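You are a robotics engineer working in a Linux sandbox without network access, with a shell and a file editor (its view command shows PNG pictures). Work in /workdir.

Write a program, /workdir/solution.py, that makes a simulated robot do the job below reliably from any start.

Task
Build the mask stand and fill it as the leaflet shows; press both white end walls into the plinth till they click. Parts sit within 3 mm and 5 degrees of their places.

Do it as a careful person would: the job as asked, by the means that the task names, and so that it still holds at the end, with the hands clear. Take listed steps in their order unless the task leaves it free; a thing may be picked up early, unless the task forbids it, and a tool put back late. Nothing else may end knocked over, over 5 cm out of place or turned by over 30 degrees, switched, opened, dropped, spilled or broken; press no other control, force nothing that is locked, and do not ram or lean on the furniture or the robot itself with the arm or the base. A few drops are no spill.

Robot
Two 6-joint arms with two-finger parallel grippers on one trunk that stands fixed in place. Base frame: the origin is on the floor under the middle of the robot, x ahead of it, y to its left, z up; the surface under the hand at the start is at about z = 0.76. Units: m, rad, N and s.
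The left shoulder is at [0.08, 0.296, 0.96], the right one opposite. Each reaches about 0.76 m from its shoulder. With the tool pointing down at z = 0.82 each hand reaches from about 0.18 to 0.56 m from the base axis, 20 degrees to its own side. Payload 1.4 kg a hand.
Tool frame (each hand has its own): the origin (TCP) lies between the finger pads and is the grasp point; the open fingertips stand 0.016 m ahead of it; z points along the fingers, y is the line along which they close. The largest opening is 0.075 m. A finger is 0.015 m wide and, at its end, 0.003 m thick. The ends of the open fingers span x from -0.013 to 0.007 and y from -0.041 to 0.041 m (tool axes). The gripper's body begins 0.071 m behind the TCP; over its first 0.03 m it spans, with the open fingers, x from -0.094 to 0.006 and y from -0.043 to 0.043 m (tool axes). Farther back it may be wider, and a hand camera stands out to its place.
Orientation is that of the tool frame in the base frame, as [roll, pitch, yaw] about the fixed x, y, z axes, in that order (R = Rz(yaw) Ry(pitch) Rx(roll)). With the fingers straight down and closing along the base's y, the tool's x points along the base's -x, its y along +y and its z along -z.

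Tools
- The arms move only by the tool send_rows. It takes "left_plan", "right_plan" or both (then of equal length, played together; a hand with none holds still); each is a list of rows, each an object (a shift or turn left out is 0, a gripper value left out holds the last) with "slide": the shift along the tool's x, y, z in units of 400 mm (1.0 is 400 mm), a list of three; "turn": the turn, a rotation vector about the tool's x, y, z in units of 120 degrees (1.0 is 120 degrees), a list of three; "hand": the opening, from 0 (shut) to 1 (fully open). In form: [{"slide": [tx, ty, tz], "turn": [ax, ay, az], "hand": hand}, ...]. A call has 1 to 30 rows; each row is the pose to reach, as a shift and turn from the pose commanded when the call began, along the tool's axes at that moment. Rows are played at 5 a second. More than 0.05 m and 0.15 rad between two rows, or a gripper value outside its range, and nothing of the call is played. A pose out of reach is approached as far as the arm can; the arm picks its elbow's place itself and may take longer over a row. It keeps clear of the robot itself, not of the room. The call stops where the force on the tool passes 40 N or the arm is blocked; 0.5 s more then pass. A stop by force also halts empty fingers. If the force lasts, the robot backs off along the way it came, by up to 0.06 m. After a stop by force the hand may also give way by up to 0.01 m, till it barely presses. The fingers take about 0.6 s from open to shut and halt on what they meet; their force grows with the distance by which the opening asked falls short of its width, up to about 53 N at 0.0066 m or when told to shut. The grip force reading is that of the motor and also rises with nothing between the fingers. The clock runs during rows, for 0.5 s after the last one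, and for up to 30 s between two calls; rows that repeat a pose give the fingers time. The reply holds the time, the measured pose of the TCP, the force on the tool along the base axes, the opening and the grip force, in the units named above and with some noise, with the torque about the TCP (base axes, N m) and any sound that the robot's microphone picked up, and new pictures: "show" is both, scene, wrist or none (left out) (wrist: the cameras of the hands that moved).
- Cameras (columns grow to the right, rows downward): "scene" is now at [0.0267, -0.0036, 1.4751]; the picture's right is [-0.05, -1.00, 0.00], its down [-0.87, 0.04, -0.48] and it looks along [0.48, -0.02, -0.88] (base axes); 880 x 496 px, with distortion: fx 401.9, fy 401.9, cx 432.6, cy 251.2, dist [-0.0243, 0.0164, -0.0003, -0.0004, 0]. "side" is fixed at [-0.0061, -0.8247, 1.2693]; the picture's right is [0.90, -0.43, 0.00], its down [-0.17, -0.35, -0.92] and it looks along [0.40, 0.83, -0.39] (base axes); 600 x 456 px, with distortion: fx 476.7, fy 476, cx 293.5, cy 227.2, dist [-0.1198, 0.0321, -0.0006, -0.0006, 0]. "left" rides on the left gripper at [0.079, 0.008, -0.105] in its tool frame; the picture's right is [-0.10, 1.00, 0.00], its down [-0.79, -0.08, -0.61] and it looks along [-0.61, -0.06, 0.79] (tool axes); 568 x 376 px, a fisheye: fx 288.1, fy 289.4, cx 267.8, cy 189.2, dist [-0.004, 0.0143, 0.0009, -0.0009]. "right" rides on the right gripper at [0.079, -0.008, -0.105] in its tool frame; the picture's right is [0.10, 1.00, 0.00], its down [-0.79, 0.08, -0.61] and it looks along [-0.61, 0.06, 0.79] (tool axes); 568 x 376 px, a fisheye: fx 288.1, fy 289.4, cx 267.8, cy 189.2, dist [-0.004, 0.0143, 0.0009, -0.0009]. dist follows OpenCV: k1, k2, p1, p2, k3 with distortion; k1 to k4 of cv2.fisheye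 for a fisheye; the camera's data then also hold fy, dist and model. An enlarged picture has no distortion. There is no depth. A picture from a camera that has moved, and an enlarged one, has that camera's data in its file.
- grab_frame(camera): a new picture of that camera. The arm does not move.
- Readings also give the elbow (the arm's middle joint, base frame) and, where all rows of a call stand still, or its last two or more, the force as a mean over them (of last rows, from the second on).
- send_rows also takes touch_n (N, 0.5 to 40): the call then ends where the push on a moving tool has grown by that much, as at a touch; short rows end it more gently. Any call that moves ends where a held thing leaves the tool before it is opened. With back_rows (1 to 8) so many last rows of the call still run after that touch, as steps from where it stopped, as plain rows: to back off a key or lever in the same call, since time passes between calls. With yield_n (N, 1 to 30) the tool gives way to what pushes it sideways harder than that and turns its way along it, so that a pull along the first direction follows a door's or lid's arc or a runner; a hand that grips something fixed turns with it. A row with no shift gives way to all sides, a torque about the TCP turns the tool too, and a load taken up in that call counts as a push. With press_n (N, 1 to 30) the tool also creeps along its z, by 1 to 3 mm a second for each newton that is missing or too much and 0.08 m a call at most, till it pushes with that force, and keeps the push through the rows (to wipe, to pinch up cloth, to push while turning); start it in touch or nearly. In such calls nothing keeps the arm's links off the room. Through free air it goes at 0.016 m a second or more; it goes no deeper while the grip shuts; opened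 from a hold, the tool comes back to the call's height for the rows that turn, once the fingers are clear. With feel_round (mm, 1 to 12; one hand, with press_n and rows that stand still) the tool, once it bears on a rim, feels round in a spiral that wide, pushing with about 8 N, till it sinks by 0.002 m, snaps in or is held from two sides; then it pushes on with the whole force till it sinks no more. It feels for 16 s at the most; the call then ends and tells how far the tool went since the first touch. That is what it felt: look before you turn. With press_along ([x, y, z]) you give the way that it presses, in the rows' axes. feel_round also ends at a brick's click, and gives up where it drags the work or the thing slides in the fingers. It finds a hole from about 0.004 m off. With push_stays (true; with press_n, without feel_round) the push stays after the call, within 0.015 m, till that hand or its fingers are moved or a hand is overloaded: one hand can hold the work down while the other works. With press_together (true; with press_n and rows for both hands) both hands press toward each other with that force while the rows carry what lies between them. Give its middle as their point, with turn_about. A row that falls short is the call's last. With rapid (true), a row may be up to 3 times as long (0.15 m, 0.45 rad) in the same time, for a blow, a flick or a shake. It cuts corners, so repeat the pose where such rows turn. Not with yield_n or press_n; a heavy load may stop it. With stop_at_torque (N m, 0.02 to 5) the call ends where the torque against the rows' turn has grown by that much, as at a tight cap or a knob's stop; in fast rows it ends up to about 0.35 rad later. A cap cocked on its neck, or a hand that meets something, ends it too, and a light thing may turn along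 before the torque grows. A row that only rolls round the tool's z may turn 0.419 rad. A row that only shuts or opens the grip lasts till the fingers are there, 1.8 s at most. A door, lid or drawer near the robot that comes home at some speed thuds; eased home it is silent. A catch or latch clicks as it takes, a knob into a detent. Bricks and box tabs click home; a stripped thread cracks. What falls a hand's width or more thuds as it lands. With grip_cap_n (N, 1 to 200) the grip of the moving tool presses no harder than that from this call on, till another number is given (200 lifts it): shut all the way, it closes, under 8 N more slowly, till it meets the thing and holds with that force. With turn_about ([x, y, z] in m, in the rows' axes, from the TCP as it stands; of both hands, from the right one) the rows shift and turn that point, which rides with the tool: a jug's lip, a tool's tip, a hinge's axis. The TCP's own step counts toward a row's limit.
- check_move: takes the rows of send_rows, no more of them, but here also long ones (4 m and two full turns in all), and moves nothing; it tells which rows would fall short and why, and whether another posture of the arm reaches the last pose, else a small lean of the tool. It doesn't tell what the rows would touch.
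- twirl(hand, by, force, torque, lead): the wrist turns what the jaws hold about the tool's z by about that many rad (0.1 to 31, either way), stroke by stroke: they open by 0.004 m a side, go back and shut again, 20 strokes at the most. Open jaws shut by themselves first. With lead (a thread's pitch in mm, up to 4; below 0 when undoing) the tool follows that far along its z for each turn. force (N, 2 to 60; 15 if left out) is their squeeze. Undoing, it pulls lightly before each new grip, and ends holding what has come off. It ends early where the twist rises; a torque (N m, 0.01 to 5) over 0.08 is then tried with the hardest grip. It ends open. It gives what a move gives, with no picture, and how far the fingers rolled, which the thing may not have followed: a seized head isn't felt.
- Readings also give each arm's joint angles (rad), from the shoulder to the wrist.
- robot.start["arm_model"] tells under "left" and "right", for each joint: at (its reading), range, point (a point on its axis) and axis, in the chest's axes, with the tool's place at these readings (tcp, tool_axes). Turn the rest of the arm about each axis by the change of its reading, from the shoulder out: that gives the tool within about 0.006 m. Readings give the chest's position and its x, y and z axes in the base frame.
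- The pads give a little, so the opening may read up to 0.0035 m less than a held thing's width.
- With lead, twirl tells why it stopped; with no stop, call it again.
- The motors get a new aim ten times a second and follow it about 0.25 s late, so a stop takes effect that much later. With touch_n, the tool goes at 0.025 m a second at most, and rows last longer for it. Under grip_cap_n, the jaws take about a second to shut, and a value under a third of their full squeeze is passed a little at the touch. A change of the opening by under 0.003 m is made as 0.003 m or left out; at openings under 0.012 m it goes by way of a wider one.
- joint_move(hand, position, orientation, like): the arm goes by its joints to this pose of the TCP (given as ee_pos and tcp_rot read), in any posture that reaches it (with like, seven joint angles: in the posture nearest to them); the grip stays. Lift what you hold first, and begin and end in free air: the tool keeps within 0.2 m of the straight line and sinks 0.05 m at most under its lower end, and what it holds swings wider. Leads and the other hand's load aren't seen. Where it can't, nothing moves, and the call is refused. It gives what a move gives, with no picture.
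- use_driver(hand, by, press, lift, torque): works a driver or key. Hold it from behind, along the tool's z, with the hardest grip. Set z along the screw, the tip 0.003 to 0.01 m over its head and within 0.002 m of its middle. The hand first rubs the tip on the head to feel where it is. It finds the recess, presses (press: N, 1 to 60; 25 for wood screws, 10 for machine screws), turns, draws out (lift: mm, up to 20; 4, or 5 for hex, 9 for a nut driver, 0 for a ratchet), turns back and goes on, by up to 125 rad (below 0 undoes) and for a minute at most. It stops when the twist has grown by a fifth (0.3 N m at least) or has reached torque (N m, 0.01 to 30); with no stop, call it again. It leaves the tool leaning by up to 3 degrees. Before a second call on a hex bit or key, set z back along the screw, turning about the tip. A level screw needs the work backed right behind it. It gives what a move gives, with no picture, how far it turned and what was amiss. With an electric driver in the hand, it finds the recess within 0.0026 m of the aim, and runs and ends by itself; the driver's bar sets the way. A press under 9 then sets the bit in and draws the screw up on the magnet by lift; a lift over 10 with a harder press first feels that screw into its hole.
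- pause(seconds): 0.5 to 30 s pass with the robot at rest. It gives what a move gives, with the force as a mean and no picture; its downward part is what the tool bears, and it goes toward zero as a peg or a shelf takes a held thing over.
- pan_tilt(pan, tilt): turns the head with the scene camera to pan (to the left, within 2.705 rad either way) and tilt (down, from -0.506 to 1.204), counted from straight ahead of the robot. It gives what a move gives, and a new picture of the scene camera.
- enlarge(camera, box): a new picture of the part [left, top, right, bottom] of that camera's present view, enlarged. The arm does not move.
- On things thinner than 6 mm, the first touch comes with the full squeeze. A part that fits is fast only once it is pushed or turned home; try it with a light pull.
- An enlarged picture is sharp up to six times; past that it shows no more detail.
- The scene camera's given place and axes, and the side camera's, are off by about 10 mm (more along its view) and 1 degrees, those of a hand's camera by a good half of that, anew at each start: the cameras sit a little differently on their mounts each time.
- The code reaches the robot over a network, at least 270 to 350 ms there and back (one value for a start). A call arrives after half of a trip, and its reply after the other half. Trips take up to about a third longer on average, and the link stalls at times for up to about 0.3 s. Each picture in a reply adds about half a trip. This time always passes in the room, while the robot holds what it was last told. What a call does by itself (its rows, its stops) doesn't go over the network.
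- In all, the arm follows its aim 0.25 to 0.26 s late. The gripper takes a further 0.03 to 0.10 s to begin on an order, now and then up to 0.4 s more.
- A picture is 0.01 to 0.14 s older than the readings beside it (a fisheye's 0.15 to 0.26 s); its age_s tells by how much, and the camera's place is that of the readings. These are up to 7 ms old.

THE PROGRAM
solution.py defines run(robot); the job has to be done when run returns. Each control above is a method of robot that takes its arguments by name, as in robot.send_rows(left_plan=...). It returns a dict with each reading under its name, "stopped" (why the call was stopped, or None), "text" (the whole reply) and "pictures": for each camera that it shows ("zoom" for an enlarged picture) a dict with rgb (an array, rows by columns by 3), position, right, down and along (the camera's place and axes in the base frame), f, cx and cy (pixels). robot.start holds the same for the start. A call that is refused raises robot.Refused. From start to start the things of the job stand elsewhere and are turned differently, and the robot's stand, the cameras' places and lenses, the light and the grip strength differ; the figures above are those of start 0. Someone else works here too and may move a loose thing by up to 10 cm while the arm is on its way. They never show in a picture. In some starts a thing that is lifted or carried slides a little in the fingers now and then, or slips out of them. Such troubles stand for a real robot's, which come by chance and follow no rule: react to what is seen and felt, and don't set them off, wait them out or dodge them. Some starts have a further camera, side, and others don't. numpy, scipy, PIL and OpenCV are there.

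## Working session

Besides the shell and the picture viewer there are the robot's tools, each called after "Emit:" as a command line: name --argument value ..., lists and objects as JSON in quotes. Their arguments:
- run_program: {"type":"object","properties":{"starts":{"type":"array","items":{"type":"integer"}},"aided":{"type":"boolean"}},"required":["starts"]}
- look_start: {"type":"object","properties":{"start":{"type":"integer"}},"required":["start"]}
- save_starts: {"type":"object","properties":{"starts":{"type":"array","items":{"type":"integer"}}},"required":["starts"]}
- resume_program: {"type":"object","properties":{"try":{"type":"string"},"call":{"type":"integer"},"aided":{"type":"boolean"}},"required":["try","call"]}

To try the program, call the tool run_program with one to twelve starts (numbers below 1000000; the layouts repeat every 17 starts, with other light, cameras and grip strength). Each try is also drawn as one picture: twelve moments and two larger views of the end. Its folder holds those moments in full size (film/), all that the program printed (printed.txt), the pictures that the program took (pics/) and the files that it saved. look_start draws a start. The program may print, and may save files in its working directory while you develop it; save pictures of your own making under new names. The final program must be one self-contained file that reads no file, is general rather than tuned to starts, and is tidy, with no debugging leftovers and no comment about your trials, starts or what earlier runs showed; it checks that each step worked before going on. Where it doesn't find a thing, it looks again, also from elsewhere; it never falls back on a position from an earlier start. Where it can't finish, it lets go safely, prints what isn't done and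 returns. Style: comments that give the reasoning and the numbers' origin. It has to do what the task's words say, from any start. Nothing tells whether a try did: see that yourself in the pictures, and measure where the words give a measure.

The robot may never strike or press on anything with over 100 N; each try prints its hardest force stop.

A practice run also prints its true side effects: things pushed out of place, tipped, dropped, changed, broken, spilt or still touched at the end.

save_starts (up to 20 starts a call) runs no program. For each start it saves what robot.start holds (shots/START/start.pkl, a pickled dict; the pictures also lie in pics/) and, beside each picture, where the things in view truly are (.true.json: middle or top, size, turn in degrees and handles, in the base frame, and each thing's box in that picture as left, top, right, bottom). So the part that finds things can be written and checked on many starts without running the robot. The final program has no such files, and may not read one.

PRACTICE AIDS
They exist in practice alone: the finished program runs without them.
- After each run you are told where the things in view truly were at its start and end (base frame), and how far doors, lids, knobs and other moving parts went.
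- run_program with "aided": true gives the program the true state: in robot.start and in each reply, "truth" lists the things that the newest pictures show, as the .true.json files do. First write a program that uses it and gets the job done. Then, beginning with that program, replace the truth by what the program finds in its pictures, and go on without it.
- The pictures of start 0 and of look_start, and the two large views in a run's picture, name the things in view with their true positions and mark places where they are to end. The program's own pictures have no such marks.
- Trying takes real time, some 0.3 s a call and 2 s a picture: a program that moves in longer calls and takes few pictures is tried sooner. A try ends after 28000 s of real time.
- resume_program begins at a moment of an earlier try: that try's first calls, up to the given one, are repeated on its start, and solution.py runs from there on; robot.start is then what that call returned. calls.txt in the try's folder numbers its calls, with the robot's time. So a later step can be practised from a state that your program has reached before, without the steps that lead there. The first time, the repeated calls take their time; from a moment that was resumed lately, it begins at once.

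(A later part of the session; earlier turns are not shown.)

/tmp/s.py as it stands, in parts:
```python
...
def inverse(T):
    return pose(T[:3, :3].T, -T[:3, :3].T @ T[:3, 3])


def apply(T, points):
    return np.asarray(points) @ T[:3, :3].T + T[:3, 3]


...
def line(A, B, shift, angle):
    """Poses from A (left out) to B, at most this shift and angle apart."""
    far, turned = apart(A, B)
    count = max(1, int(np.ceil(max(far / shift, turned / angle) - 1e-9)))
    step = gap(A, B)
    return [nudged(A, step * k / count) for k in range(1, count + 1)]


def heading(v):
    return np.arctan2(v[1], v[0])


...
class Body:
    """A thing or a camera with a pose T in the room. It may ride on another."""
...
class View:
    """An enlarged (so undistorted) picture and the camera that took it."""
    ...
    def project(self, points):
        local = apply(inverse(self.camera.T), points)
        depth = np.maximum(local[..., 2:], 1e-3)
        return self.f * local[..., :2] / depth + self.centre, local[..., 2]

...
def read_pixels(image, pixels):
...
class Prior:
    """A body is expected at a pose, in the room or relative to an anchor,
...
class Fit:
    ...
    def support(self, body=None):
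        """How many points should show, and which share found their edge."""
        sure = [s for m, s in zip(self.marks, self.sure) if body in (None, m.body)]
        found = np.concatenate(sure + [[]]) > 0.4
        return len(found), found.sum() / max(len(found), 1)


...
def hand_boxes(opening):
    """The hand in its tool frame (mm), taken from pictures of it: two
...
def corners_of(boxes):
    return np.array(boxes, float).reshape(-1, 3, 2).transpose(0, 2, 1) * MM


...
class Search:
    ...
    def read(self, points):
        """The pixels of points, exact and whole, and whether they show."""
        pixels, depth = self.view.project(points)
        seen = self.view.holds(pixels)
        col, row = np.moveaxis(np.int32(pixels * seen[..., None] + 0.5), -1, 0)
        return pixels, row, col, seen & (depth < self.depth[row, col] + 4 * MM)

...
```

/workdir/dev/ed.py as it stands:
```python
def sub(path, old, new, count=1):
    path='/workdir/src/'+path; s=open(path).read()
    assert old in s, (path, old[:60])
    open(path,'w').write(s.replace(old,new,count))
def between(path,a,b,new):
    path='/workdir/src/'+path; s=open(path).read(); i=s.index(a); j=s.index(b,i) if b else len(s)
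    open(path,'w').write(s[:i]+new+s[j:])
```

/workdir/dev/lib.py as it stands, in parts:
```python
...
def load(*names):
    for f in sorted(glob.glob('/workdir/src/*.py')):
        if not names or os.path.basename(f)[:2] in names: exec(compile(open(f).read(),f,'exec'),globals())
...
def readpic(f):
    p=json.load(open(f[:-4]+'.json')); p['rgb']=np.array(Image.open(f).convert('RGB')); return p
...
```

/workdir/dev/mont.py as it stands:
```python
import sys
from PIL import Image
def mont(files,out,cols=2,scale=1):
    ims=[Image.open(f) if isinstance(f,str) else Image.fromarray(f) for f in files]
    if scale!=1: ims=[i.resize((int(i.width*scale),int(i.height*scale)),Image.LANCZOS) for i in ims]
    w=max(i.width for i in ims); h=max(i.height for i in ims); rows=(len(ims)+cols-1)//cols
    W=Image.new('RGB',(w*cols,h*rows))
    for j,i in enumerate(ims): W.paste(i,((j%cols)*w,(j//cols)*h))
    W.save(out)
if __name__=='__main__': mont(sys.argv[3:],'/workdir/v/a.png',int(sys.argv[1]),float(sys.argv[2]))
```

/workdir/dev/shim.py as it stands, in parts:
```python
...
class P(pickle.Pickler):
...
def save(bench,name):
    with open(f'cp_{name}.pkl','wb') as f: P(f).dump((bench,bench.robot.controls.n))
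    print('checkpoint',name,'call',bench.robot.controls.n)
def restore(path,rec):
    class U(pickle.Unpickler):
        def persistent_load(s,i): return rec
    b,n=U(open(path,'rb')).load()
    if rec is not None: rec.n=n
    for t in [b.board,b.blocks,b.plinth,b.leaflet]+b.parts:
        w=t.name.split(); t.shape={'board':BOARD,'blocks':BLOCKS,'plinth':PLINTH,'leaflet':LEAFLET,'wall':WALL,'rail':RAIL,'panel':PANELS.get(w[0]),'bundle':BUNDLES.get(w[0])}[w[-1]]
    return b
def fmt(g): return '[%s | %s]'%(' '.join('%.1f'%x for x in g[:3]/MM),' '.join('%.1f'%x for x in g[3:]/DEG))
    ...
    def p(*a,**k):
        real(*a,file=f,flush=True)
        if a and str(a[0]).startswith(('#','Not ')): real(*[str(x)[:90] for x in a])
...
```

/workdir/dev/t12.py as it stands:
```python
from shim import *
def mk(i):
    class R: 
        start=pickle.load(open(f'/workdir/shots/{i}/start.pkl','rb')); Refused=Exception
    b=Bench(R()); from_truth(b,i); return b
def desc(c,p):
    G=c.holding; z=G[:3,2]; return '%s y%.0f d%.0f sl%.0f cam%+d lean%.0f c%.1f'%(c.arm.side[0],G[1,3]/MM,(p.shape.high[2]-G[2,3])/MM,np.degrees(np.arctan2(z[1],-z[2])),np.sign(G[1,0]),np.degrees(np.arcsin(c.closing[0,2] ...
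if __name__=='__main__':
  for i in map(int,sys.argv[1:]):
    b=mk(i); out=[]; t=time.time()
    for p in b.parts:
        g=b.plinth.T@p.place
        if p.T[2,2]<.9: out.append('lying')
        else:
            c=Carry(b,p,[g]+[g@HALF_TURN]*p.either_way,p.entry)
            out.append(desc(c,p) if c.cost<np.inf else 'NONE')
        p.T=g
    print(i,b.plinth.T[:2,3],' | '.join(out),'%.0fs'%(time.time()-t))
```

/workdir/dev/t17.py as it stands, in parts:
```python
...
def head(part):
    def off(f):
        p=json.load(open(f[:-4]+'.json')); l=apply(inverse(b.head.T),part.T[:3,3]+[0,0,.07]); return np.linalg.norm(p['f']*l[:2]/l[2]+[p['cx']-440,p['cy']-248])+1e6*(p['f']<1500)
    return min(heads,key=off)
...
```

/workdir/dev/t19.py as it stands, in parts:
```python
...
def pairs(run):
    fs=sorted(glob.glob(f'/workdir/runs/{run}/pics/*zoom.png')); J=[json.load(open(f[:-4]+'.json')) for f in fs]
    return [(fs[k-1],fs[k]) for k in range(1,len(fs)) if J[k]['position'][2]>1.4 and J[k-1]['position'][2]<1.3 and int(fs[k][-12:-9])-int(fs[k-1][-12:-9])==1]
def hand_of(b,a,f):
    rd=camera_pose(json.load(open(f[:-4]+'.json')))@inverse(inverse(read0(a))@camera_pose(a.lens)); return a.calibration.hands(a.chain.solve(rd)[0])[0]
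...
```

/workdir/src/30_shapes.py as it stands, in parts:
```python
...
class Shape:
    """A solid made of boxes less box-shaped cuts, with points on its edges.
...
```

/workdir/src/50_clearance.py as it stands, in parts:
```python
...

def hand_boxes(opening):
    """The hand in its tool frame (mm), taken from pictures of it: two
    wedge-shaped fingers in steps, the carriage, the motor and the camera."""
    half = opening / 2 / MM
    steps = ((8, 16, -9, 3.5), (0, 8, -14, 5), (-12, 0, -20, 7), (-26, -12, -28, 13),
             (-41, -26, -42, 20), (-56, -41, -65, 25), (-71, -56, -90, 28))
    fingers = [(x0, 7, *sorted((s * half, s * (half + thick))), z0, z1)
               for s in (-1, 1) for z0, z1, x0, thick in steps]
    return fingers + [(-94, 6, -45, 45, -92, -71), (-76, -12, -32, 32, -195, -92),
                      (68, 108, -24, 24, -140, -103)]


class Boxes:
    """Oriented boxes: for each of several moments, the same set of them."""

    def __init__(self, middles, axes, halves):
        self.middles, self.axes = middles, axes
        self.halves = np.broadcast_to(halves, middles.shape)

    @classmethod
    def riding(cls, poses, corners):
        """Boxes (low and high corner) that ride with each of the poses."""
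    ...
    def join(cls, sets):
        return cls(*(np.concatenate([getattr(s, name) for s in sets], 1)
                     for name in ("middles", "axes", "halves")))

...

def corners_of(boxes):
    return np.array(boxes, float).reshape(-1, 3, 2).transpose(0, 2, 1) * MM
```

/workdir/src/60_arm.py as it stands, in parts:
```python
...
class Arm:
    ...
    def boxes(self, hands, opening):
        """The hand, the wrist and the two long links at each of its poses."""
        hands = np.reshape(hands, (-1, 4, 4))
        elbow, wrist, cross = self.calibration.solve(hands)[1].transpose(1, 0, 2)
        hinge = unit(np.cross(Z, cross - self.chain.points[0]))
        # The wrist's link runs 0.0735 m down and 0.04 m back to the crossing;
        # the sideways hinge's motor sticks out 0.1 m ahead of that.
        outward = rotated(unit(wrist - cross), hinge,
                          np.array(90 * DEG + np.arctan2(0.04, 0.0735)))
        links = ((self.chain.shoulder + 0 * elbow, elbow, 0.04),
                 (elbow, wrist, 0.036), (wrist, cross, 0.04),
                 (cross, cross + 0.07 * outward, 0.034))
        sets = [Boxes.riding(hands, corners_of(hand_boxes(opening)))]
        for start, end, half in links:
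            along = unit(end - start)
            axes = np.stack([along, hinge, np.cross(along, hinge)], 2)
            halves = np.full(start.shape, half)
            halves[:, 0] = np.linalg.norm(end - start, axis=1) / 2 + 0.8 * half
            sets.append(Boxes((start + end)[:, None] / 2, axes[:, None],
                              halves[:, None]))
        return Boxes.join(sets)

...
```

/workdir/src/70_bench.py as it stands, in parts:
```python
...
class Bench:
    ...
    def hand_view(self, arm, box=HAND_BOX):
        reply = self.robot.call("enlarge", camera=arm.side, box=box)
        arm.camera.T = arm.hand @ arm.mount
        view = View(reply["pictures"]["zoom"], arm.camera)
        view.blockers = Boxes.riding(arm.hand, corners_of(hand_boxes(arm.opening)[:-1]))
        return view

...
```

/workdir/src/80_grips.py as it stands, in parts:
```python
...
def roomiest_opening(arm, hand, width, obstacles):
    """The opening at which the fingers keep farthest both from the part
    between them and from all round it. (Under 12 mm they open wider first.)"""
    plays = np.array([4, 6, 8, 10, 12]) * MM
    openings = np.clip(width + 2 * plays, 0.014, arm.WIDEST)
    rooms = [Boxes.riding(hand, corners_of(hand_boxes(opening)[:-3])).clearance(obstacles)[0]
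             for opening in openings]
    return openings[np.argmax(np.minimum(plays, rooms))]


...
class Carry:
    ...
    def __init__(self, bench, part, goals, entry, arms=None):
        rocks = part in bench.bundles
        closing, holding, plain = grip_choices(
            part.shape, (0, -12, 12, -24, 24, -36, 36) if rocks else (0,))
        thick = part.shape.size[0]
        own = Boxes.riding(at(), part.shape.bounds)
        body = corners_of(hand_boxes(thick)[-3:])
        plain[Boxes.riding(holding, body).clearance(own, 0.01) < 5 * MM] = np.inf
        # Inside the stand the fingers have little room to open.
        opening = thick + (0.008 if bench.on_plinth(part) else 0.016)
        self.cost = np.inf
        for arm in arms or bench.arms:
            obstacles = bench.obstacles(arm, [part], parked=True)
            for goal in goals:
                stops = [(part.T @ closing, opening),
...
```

View /workdir/v/a.png

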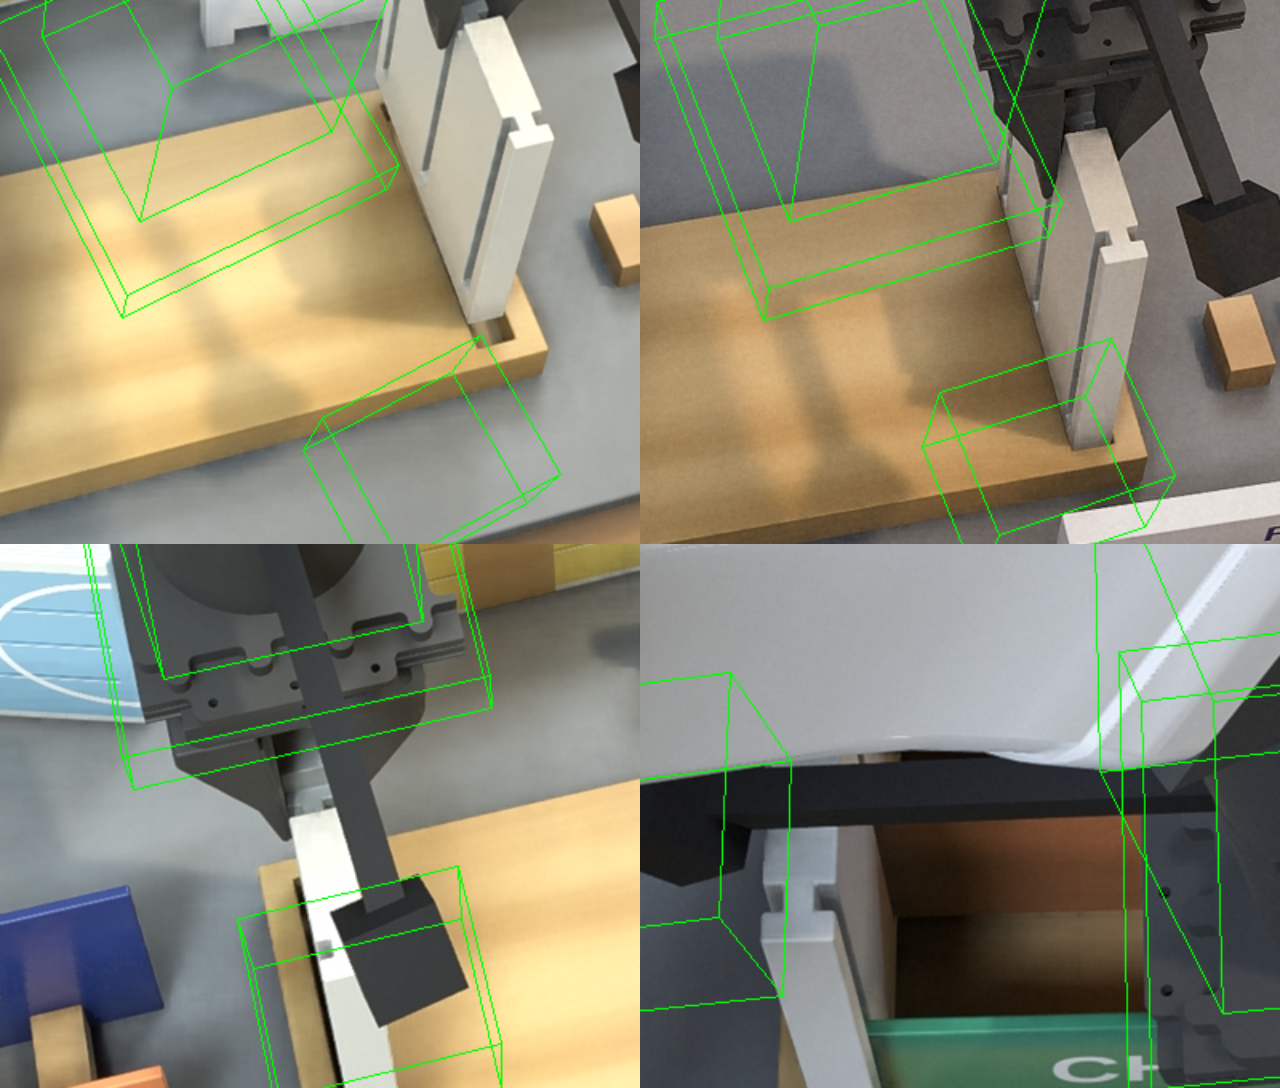

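```bash
cd /workdir/dev && cat > t20.py <<'EOF'
from t19 import *
print({k:v for k,v in json.load(open(pairs('026_start43')[0][0][:-4]+'.json')).items() if isinstance(v,str)})
views=[]
for run in ('026_start43','026_start44','026_start41','026_start48','026_start38'):
    b=restore(sorted(glob.glob(f'/workdir/runs/{run}/cp_*'))[-1],None); a=b.left
    calls=open(f'/workdir/runs/{run}/calls.txt').read()
    for h,s in pairs(run):
        j=json.load(open(h[:-4]+'.json'))
        if abs(j['f']-[json.load(open(x[:-4]+'.json'))['f'] for x in sorted(glob.glob(f'/workdir/runs/{run}/pics/*zoom.png')) if json.load(open(x[:-4]+'.json'))['position'][2]<1.3][0])>1e-6: continue
        H=hand_of(b,a,h); js=json.load(open(s[:-4]+'.json')); l=apply(inverse(b.head.T)@H,np.array([[10,8,-125],[88,8,-120]])*MM); px=js['f']*l[:,:2]/l[:,2:]+[js['cx'],js['cy']]
        if np.minimum(px,[880,497]-px).min()>30:
            v=View(readpic(s),Body('c',T=inverse(H)@b.head.T))
            if read_pixels(v.rgb,np.linspace(px[0],px[1],9)).mean()<75: views.append(v)
print(len(views)); views=views[::max(1,len(views)//12)][:12]
bar=Body('bar',Shape([(-40,40,-5,5,-5,5)]),at(.03,.004,-.125))
for mm,dg in((8,6),(3,2),(2,1)):
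    fit=Fit(views,[bar],[bar],[bar]+[v.camera for v in views],[Prior(bar,bar.T,(.1,mm,mm),dg)]+[Prior(v.camera,v.camera.T,1,.05) for v in views],60); print(fit.support(),fmt(gap(np.eye(4),bar.T)))
ims=[]
for v in views:
    im=np.ascontiguousarray(np.clip(v.rgb*1.5,0,255).astype(np.uint8))
    for T,c in ((bar.T,corners_of([(-50,50,-5,5,-5,5)])[0]),(np.eye(4),corners_of(hand_boxes(0))[-1])):
        P=np.array(list(product(*c.T))); p=v.project(apply(T,P))[0].astype(int)
        for i,j in product(range(8),range(8)):
            if bin(i^j).count('1')==1: cv2.line(im,tuple(p[i]),tuple(p[j]),(0,255,0),1)
    c=v.project(np.array([40,0,-120])*MM)[0].astype(int); x,y=np.clip(c-[180,150],0,v.size-[360,300]); ims.append(im[y:y+300,x:x+360])
ims+=[0*ims[0]]*12
Image.fromarray(np.vstack([np.hstack(ims[k:k+4]) for k in (0,4,8)])).save('/workdir/v/a.png')
EOF
python3 t20.py
```

```text
{}
70
(1049, np.float64(0.47855100095328884)) [30.1 2.3 -122.6 | 1.3 2.0 4.2]
(1049, np.float64(0.47569113441372735)) [30.1 2.1 -122.8 | 1.3 2.0 4.2]
(1049, np.float64(0.4775977121067683)) [30.1 2.1 -122.8 | 1.3 2.0 4.2]
```

View /workdir/v/a.png

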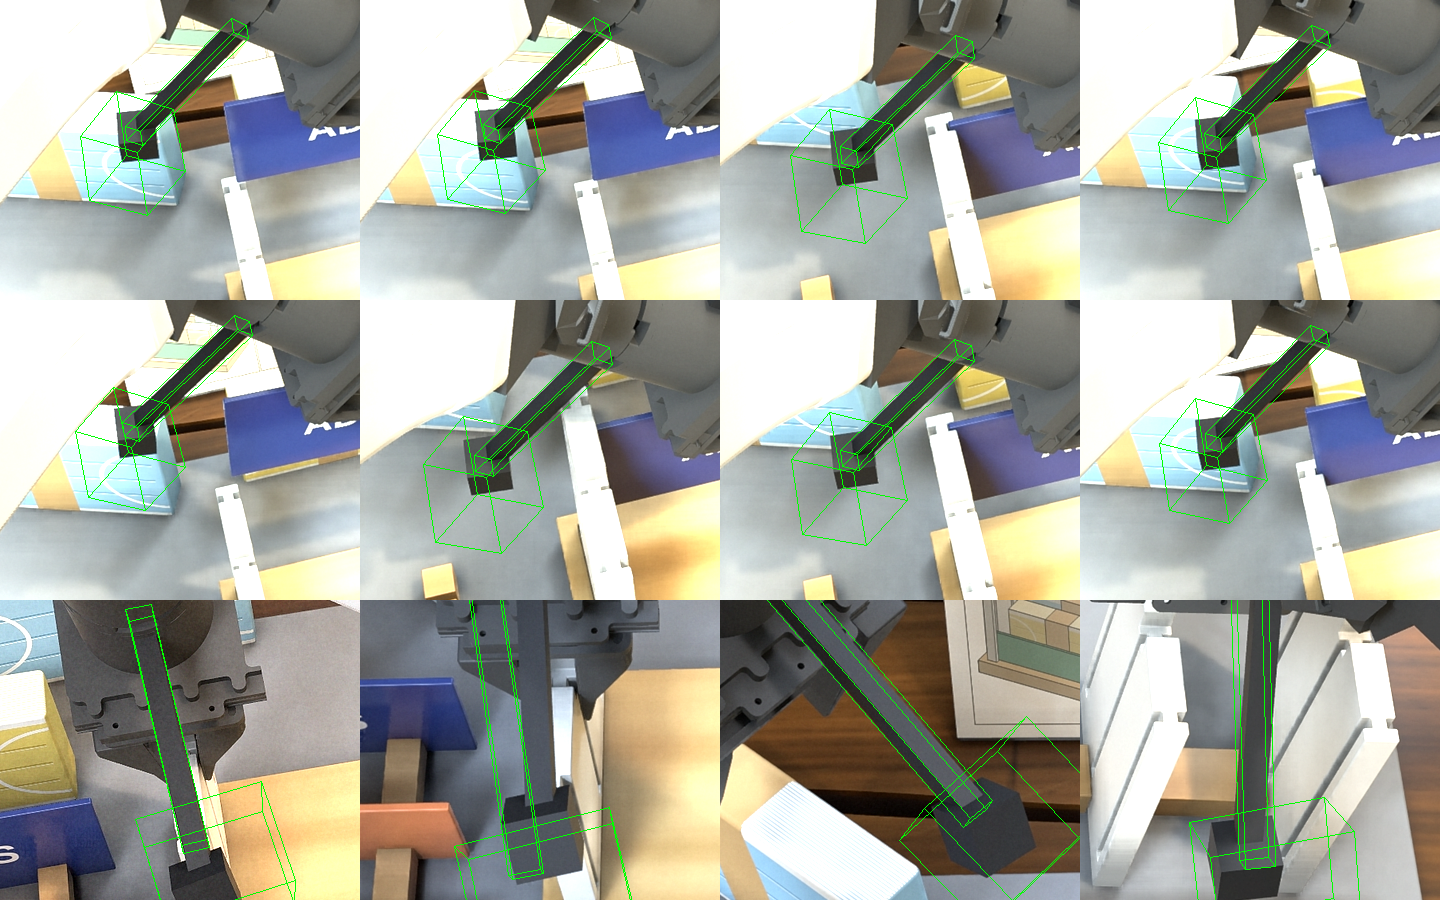

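```bash
cd /workdir/dev && python3 - <<'EOF'
from ed import *
between('50_clearance.py','def hand_boxes','class Boxes','''def corners_of(boxes):
    return np.array(boxes, float).reshape(-1, 3, 2).transpose(0, 2, 1) * MM


# The hand in its tool frame (mm), taken from pictures of it: the carriage and
# the motor, and the camera with its strut.
HAND_BODY = corners_of([(-94, 6, -45, 45, -92, -71), (-76, -12, -32, 32, -195, -92)])
HAND_CAMERA = corners_of([(-12, 75, -11, 11, -129, -116), (68, 104, -22, 22, -132, -97)])


def finger_boxes(opening):
    """The two wedge-shaped fingers, in steps."""
    half = opening / 2 / MM
    steps = ((8, 16, -9, 3.5), (0, 8, -14, 5), (-12, 0, -20, 7), (-26, -12, -28, 13),
             (-41, -26, -42, 20), (-56, -41, -65, 25), (-71, -56, -90, 28))
    return corners_of([(x0, 7, *sorted((s * half, s * (half + thick))), z0, z1)
                       for s in (-1, 1) for z0, z1, x0, thick in steps])


def hand_boxes(opening):
    return np.vstack([finger_boxes(opening), HAND_BODY, HAND_CAMERA])


''')
s=open('/workdir/src/50_clearance.py').read(); i=s.rindex('\n\ndef corners_of'); open('/workdir/src/50_clearance.py','w').write(s[:i])
sub('60_arm.py','corners_of(hand_boxes(opening))','hand_boxes(opening)')
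sub('70_bench.py','corners_of(hand_boxes(arm.opening)[:-1])','np.vstack([finger_boxes(arm.opening), HAND_BODY])')
sub('80_grips.py','''    rooms = [Boxes.riding(hand, corners_of(hand_boxes(opening)[:-3])).clearance''','''    rooms = [Boxes.riding(hand, finger_boxes(opening)).clearance''')
sub('80_grips.py','corners_of(hand_boxes(thick)[-3:])','np.vstack([HAND_BODY, HAND_CAMERA])')
EOF
tail -4 ../src/50_clearance.py; python3 t12.py $(seq 0 16) | python3 -c "
import sys,re
for l in sys.stdin:
    h,r=l.split(']',1); print(h+']',' '.join((p.split()[0]+p.split()[-1 if 'c' in p.split()[-1] else -2][1:] if 'cam' in p else p.split()[0]) for p in r.split('|')))"
cat > t21.py <<'EOF'
from t12 import *
for i in range(17):
    b=mk(i)
    for p in b.parts:
        if p.T[2,2]<.9:
            m=apply(p.T,p.shape.middle); l=apply(inverse(b.board.T),m)/MM; up=p.T[:3,2]
            print(i,p.name,m[:2],'z%.0f'%((m[2]-.76)/MM),'board',l[:2].round(),'up: head%.0f elev%.0f'%(heading(up)/DEG,np.arcsin(up[2])/DEG))
EOF
python3 t21.py; python3 -c "
from t12 import *
print(mk(0).left.chain.limits.T)"
```

```text
        local = np.einsum("bpi,bij->bpj", np.vstack([eye, points])
                          - self.middles[0, :, None], self.axes[0])
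        ends = np.stack([-self.halves[0], self.halves[0]], 1)
        return crossed_boxes(ends, local[:, 1:], local[:, :1])
0 [ 0.33 -0.03] r0.9 r0.8 l1.1 l1.0 l1.2 l1.4 lying r0.9
1 [ 0.38 -0.03] r1.0 r0.8 l1.4 l1.2 l1.2 l1.5 l2.3 r1.6
2 [0.42 0.02] r1.5 r0.8 l1.4 l1.2 l1.2 r2.5 l2.5 r1.1
3 [0.38 0.02] r1.2 r0.8 l1.2 l1.0 l1.1 l1.6 l2.2 lying
4 [0.47 0.02] r1.8 r0.9 l3.1 l1.5 l1.3 l2.0 l4.5 l1.4
5 [ 0.38 -0.03] r1.0 r0.8 l1.4 l1.2 l1.2 l1.5 lying r1.0
6 [ 0.42 -0.03] r1.1 r0.8 l1.8 l1.3 l1.2 l1.8 l2.8 r1.7
7 [ 0.33 -0.03] r0.9 r0.8 l1.1 l1.0 l1.2 r1.3 l2.0 r0.9
8 [ 0.42 -0.08] r0.9 r0.8 l2.7 l1.4 l1.3 l2.1 r3.3 lying
9 [ 0.42 -0.13] r0.9 r0.8 l3.4 l2.1 r1.5 r2.2 r3.5 r1.3
10 [ 0.42 -0.08] r0.9 r0.8 l2.8 l1.4 l1.3 l1.8 l3.2 r1.1
11 [ 0.47 -0.08] r1.1 r0.8 l4.1 l3.4 l1.8 NONE l4.9 lying
12 [ 0.38 -0.03] r1.0 r0.8 l1.3 l1.2 l1.2 lying l2.2 lying
13 [0.33 0.02] r1.0 r0.8 l1.0 l1.0 l1.1 l1.3 lying r1.0
14 [ 0.33 -0.03] r0.9 r0.8 l1.1 l1.0 l1.2 l1.4 l2.0 r0.9
15 [0.47 0.07] l1.5 r0.9 l2.2 l1.4 l1.3 lying l6.2 r1.7
16 [0.33 0.07] l0.9 r0.8 l1.0 l1.0 l1.1 l1.3 lying lying
0 blue bundle [0.57 0.18] z16 board [201. 202.] up: head0 elev0
3 header rail [ 0.61 -0.06] z6 board [191. -93.] up: head-5 elev0
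5 blue bundle [0.62 0.17] z22 board [205. 192.] up: head-12 elev-6
8 header rail [ 0.65 -0.27] z6 board [ 188. -198.] up: head-3 elev0
11 header rail [ 0.7  -0.18] z13 board [ 183. -114.] up: head16 elev-8
12 yellow bundle [0.61 0.02] z24 board [197.  41.] up: head-1 elev11
12 header rail [ 0.61 -0.22] z6 board [ 192. -201.] up: head-5 elev0
13 blue bundle [0.57 0.27] z30 board [205. 241.] up: head-3 elev20
15 yellow bundle [0.71 0.13] z29 board [193.  50.] up: head0 elev21
16 blue bundle [0.59 0.37] z22 board [224. 292.] up: head-24 elev-4
16 header rail [ 0.56 -0.15] z6 board [ 197. -232.] up: head-8 elev0
[[-2.58 -1.54  0.03 -1.54  0.03 -2.06]
 [ 3.02  2.06  3.05  1.54  3.11  2.06]]
```

```bash
cd /workdir/runs && for r in 02[2-6]*; do grep "\] look" $r/log.txt | head -2 | sed -E 's/.*look (.) d\[([^]]*)\] all:([0-9/.]+) plinth:([0-9/.]+).*/\1 \3 \4;/' | tr '\n' ' '; echo $r; done 2>&1 | cut -c1-100; cat 026*/log.txt | grep "\] look" | sed -E 's/.*all:([0-9]+)\/([0-9.]+).*/\2/' | sort | awk '{a[NR]=$1} END{print NR,a[1],a[int(NR*.02)],a[int(NR*.1)],a[int(NR*.5)]}'; cd ..; python3 dev/mont.py 2 0.8 runs/026_start44/o011.jpg runs/026_start44/film/0[89]*.png 2>&1 | tail -1; ls runs/026_start44/film; sed -n '128,136p' runs/026_start44/calls.txt | cut -c1-120
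```

```text
l 912/0.80 199/0.91; r 929/0.83 185/0.92; 022_start36
l 1128/0.79 218/0.91; r 1129/0.81 202/0.91; 023_start36
l 966/0.88 229/0.97; r 1288/0.79 229/0.92; 023_start38
l 1186/0.87 220/0.94; r 1122/0.81 229/0.96; 023_start40
l 1015/0.89 230/0.95; r 1065/0.81 230/0.90; 023_start41
l 2363/0.87 375/0.75; r 2498/0.90 289/0.91; 024_start40
l 2294/0.89 307/0.86; r 2511/0.91 291/0.89; 025_start40
l 1148/0.85 226/0.95; r 1122/0.79 232/0.84; 026_start35
l 947/0.87 228/0.95; r 1283/0.79 228/0.92; 026_start38
l 1027/0.90 231/0.96; r 1070/0.81 232/0.89; 026_start41
l 1117/0.81 216/0.83; r 1046/0.87 259/0.92; 026_start43
l 1093/0.64 224/0.55; r 1206/0.87 240/0.96; 026_start44
l 983/0.83 210/0.90; r 1115/0.81 224/0.93; 026_start48
387 0.64 0.76 0.83 0.89
00_0s.png
01_48s.png
02_75s.png
03_99s.png
04_121s.png
05_160s.png
06_197s.png
07_251s.png
08_296s.png
09_370s.png
10_434s.png
11_513s.png
128 361.3 s pause
129 362.9 s send_rows
130 369.9 s send_rows
131 375.3 s send_rows
132 375.7 s enlarge
133 382.9 s send_rows
134 385.1 s send_rows
135 387.1 s pause
136 388.2 s joint_move
```

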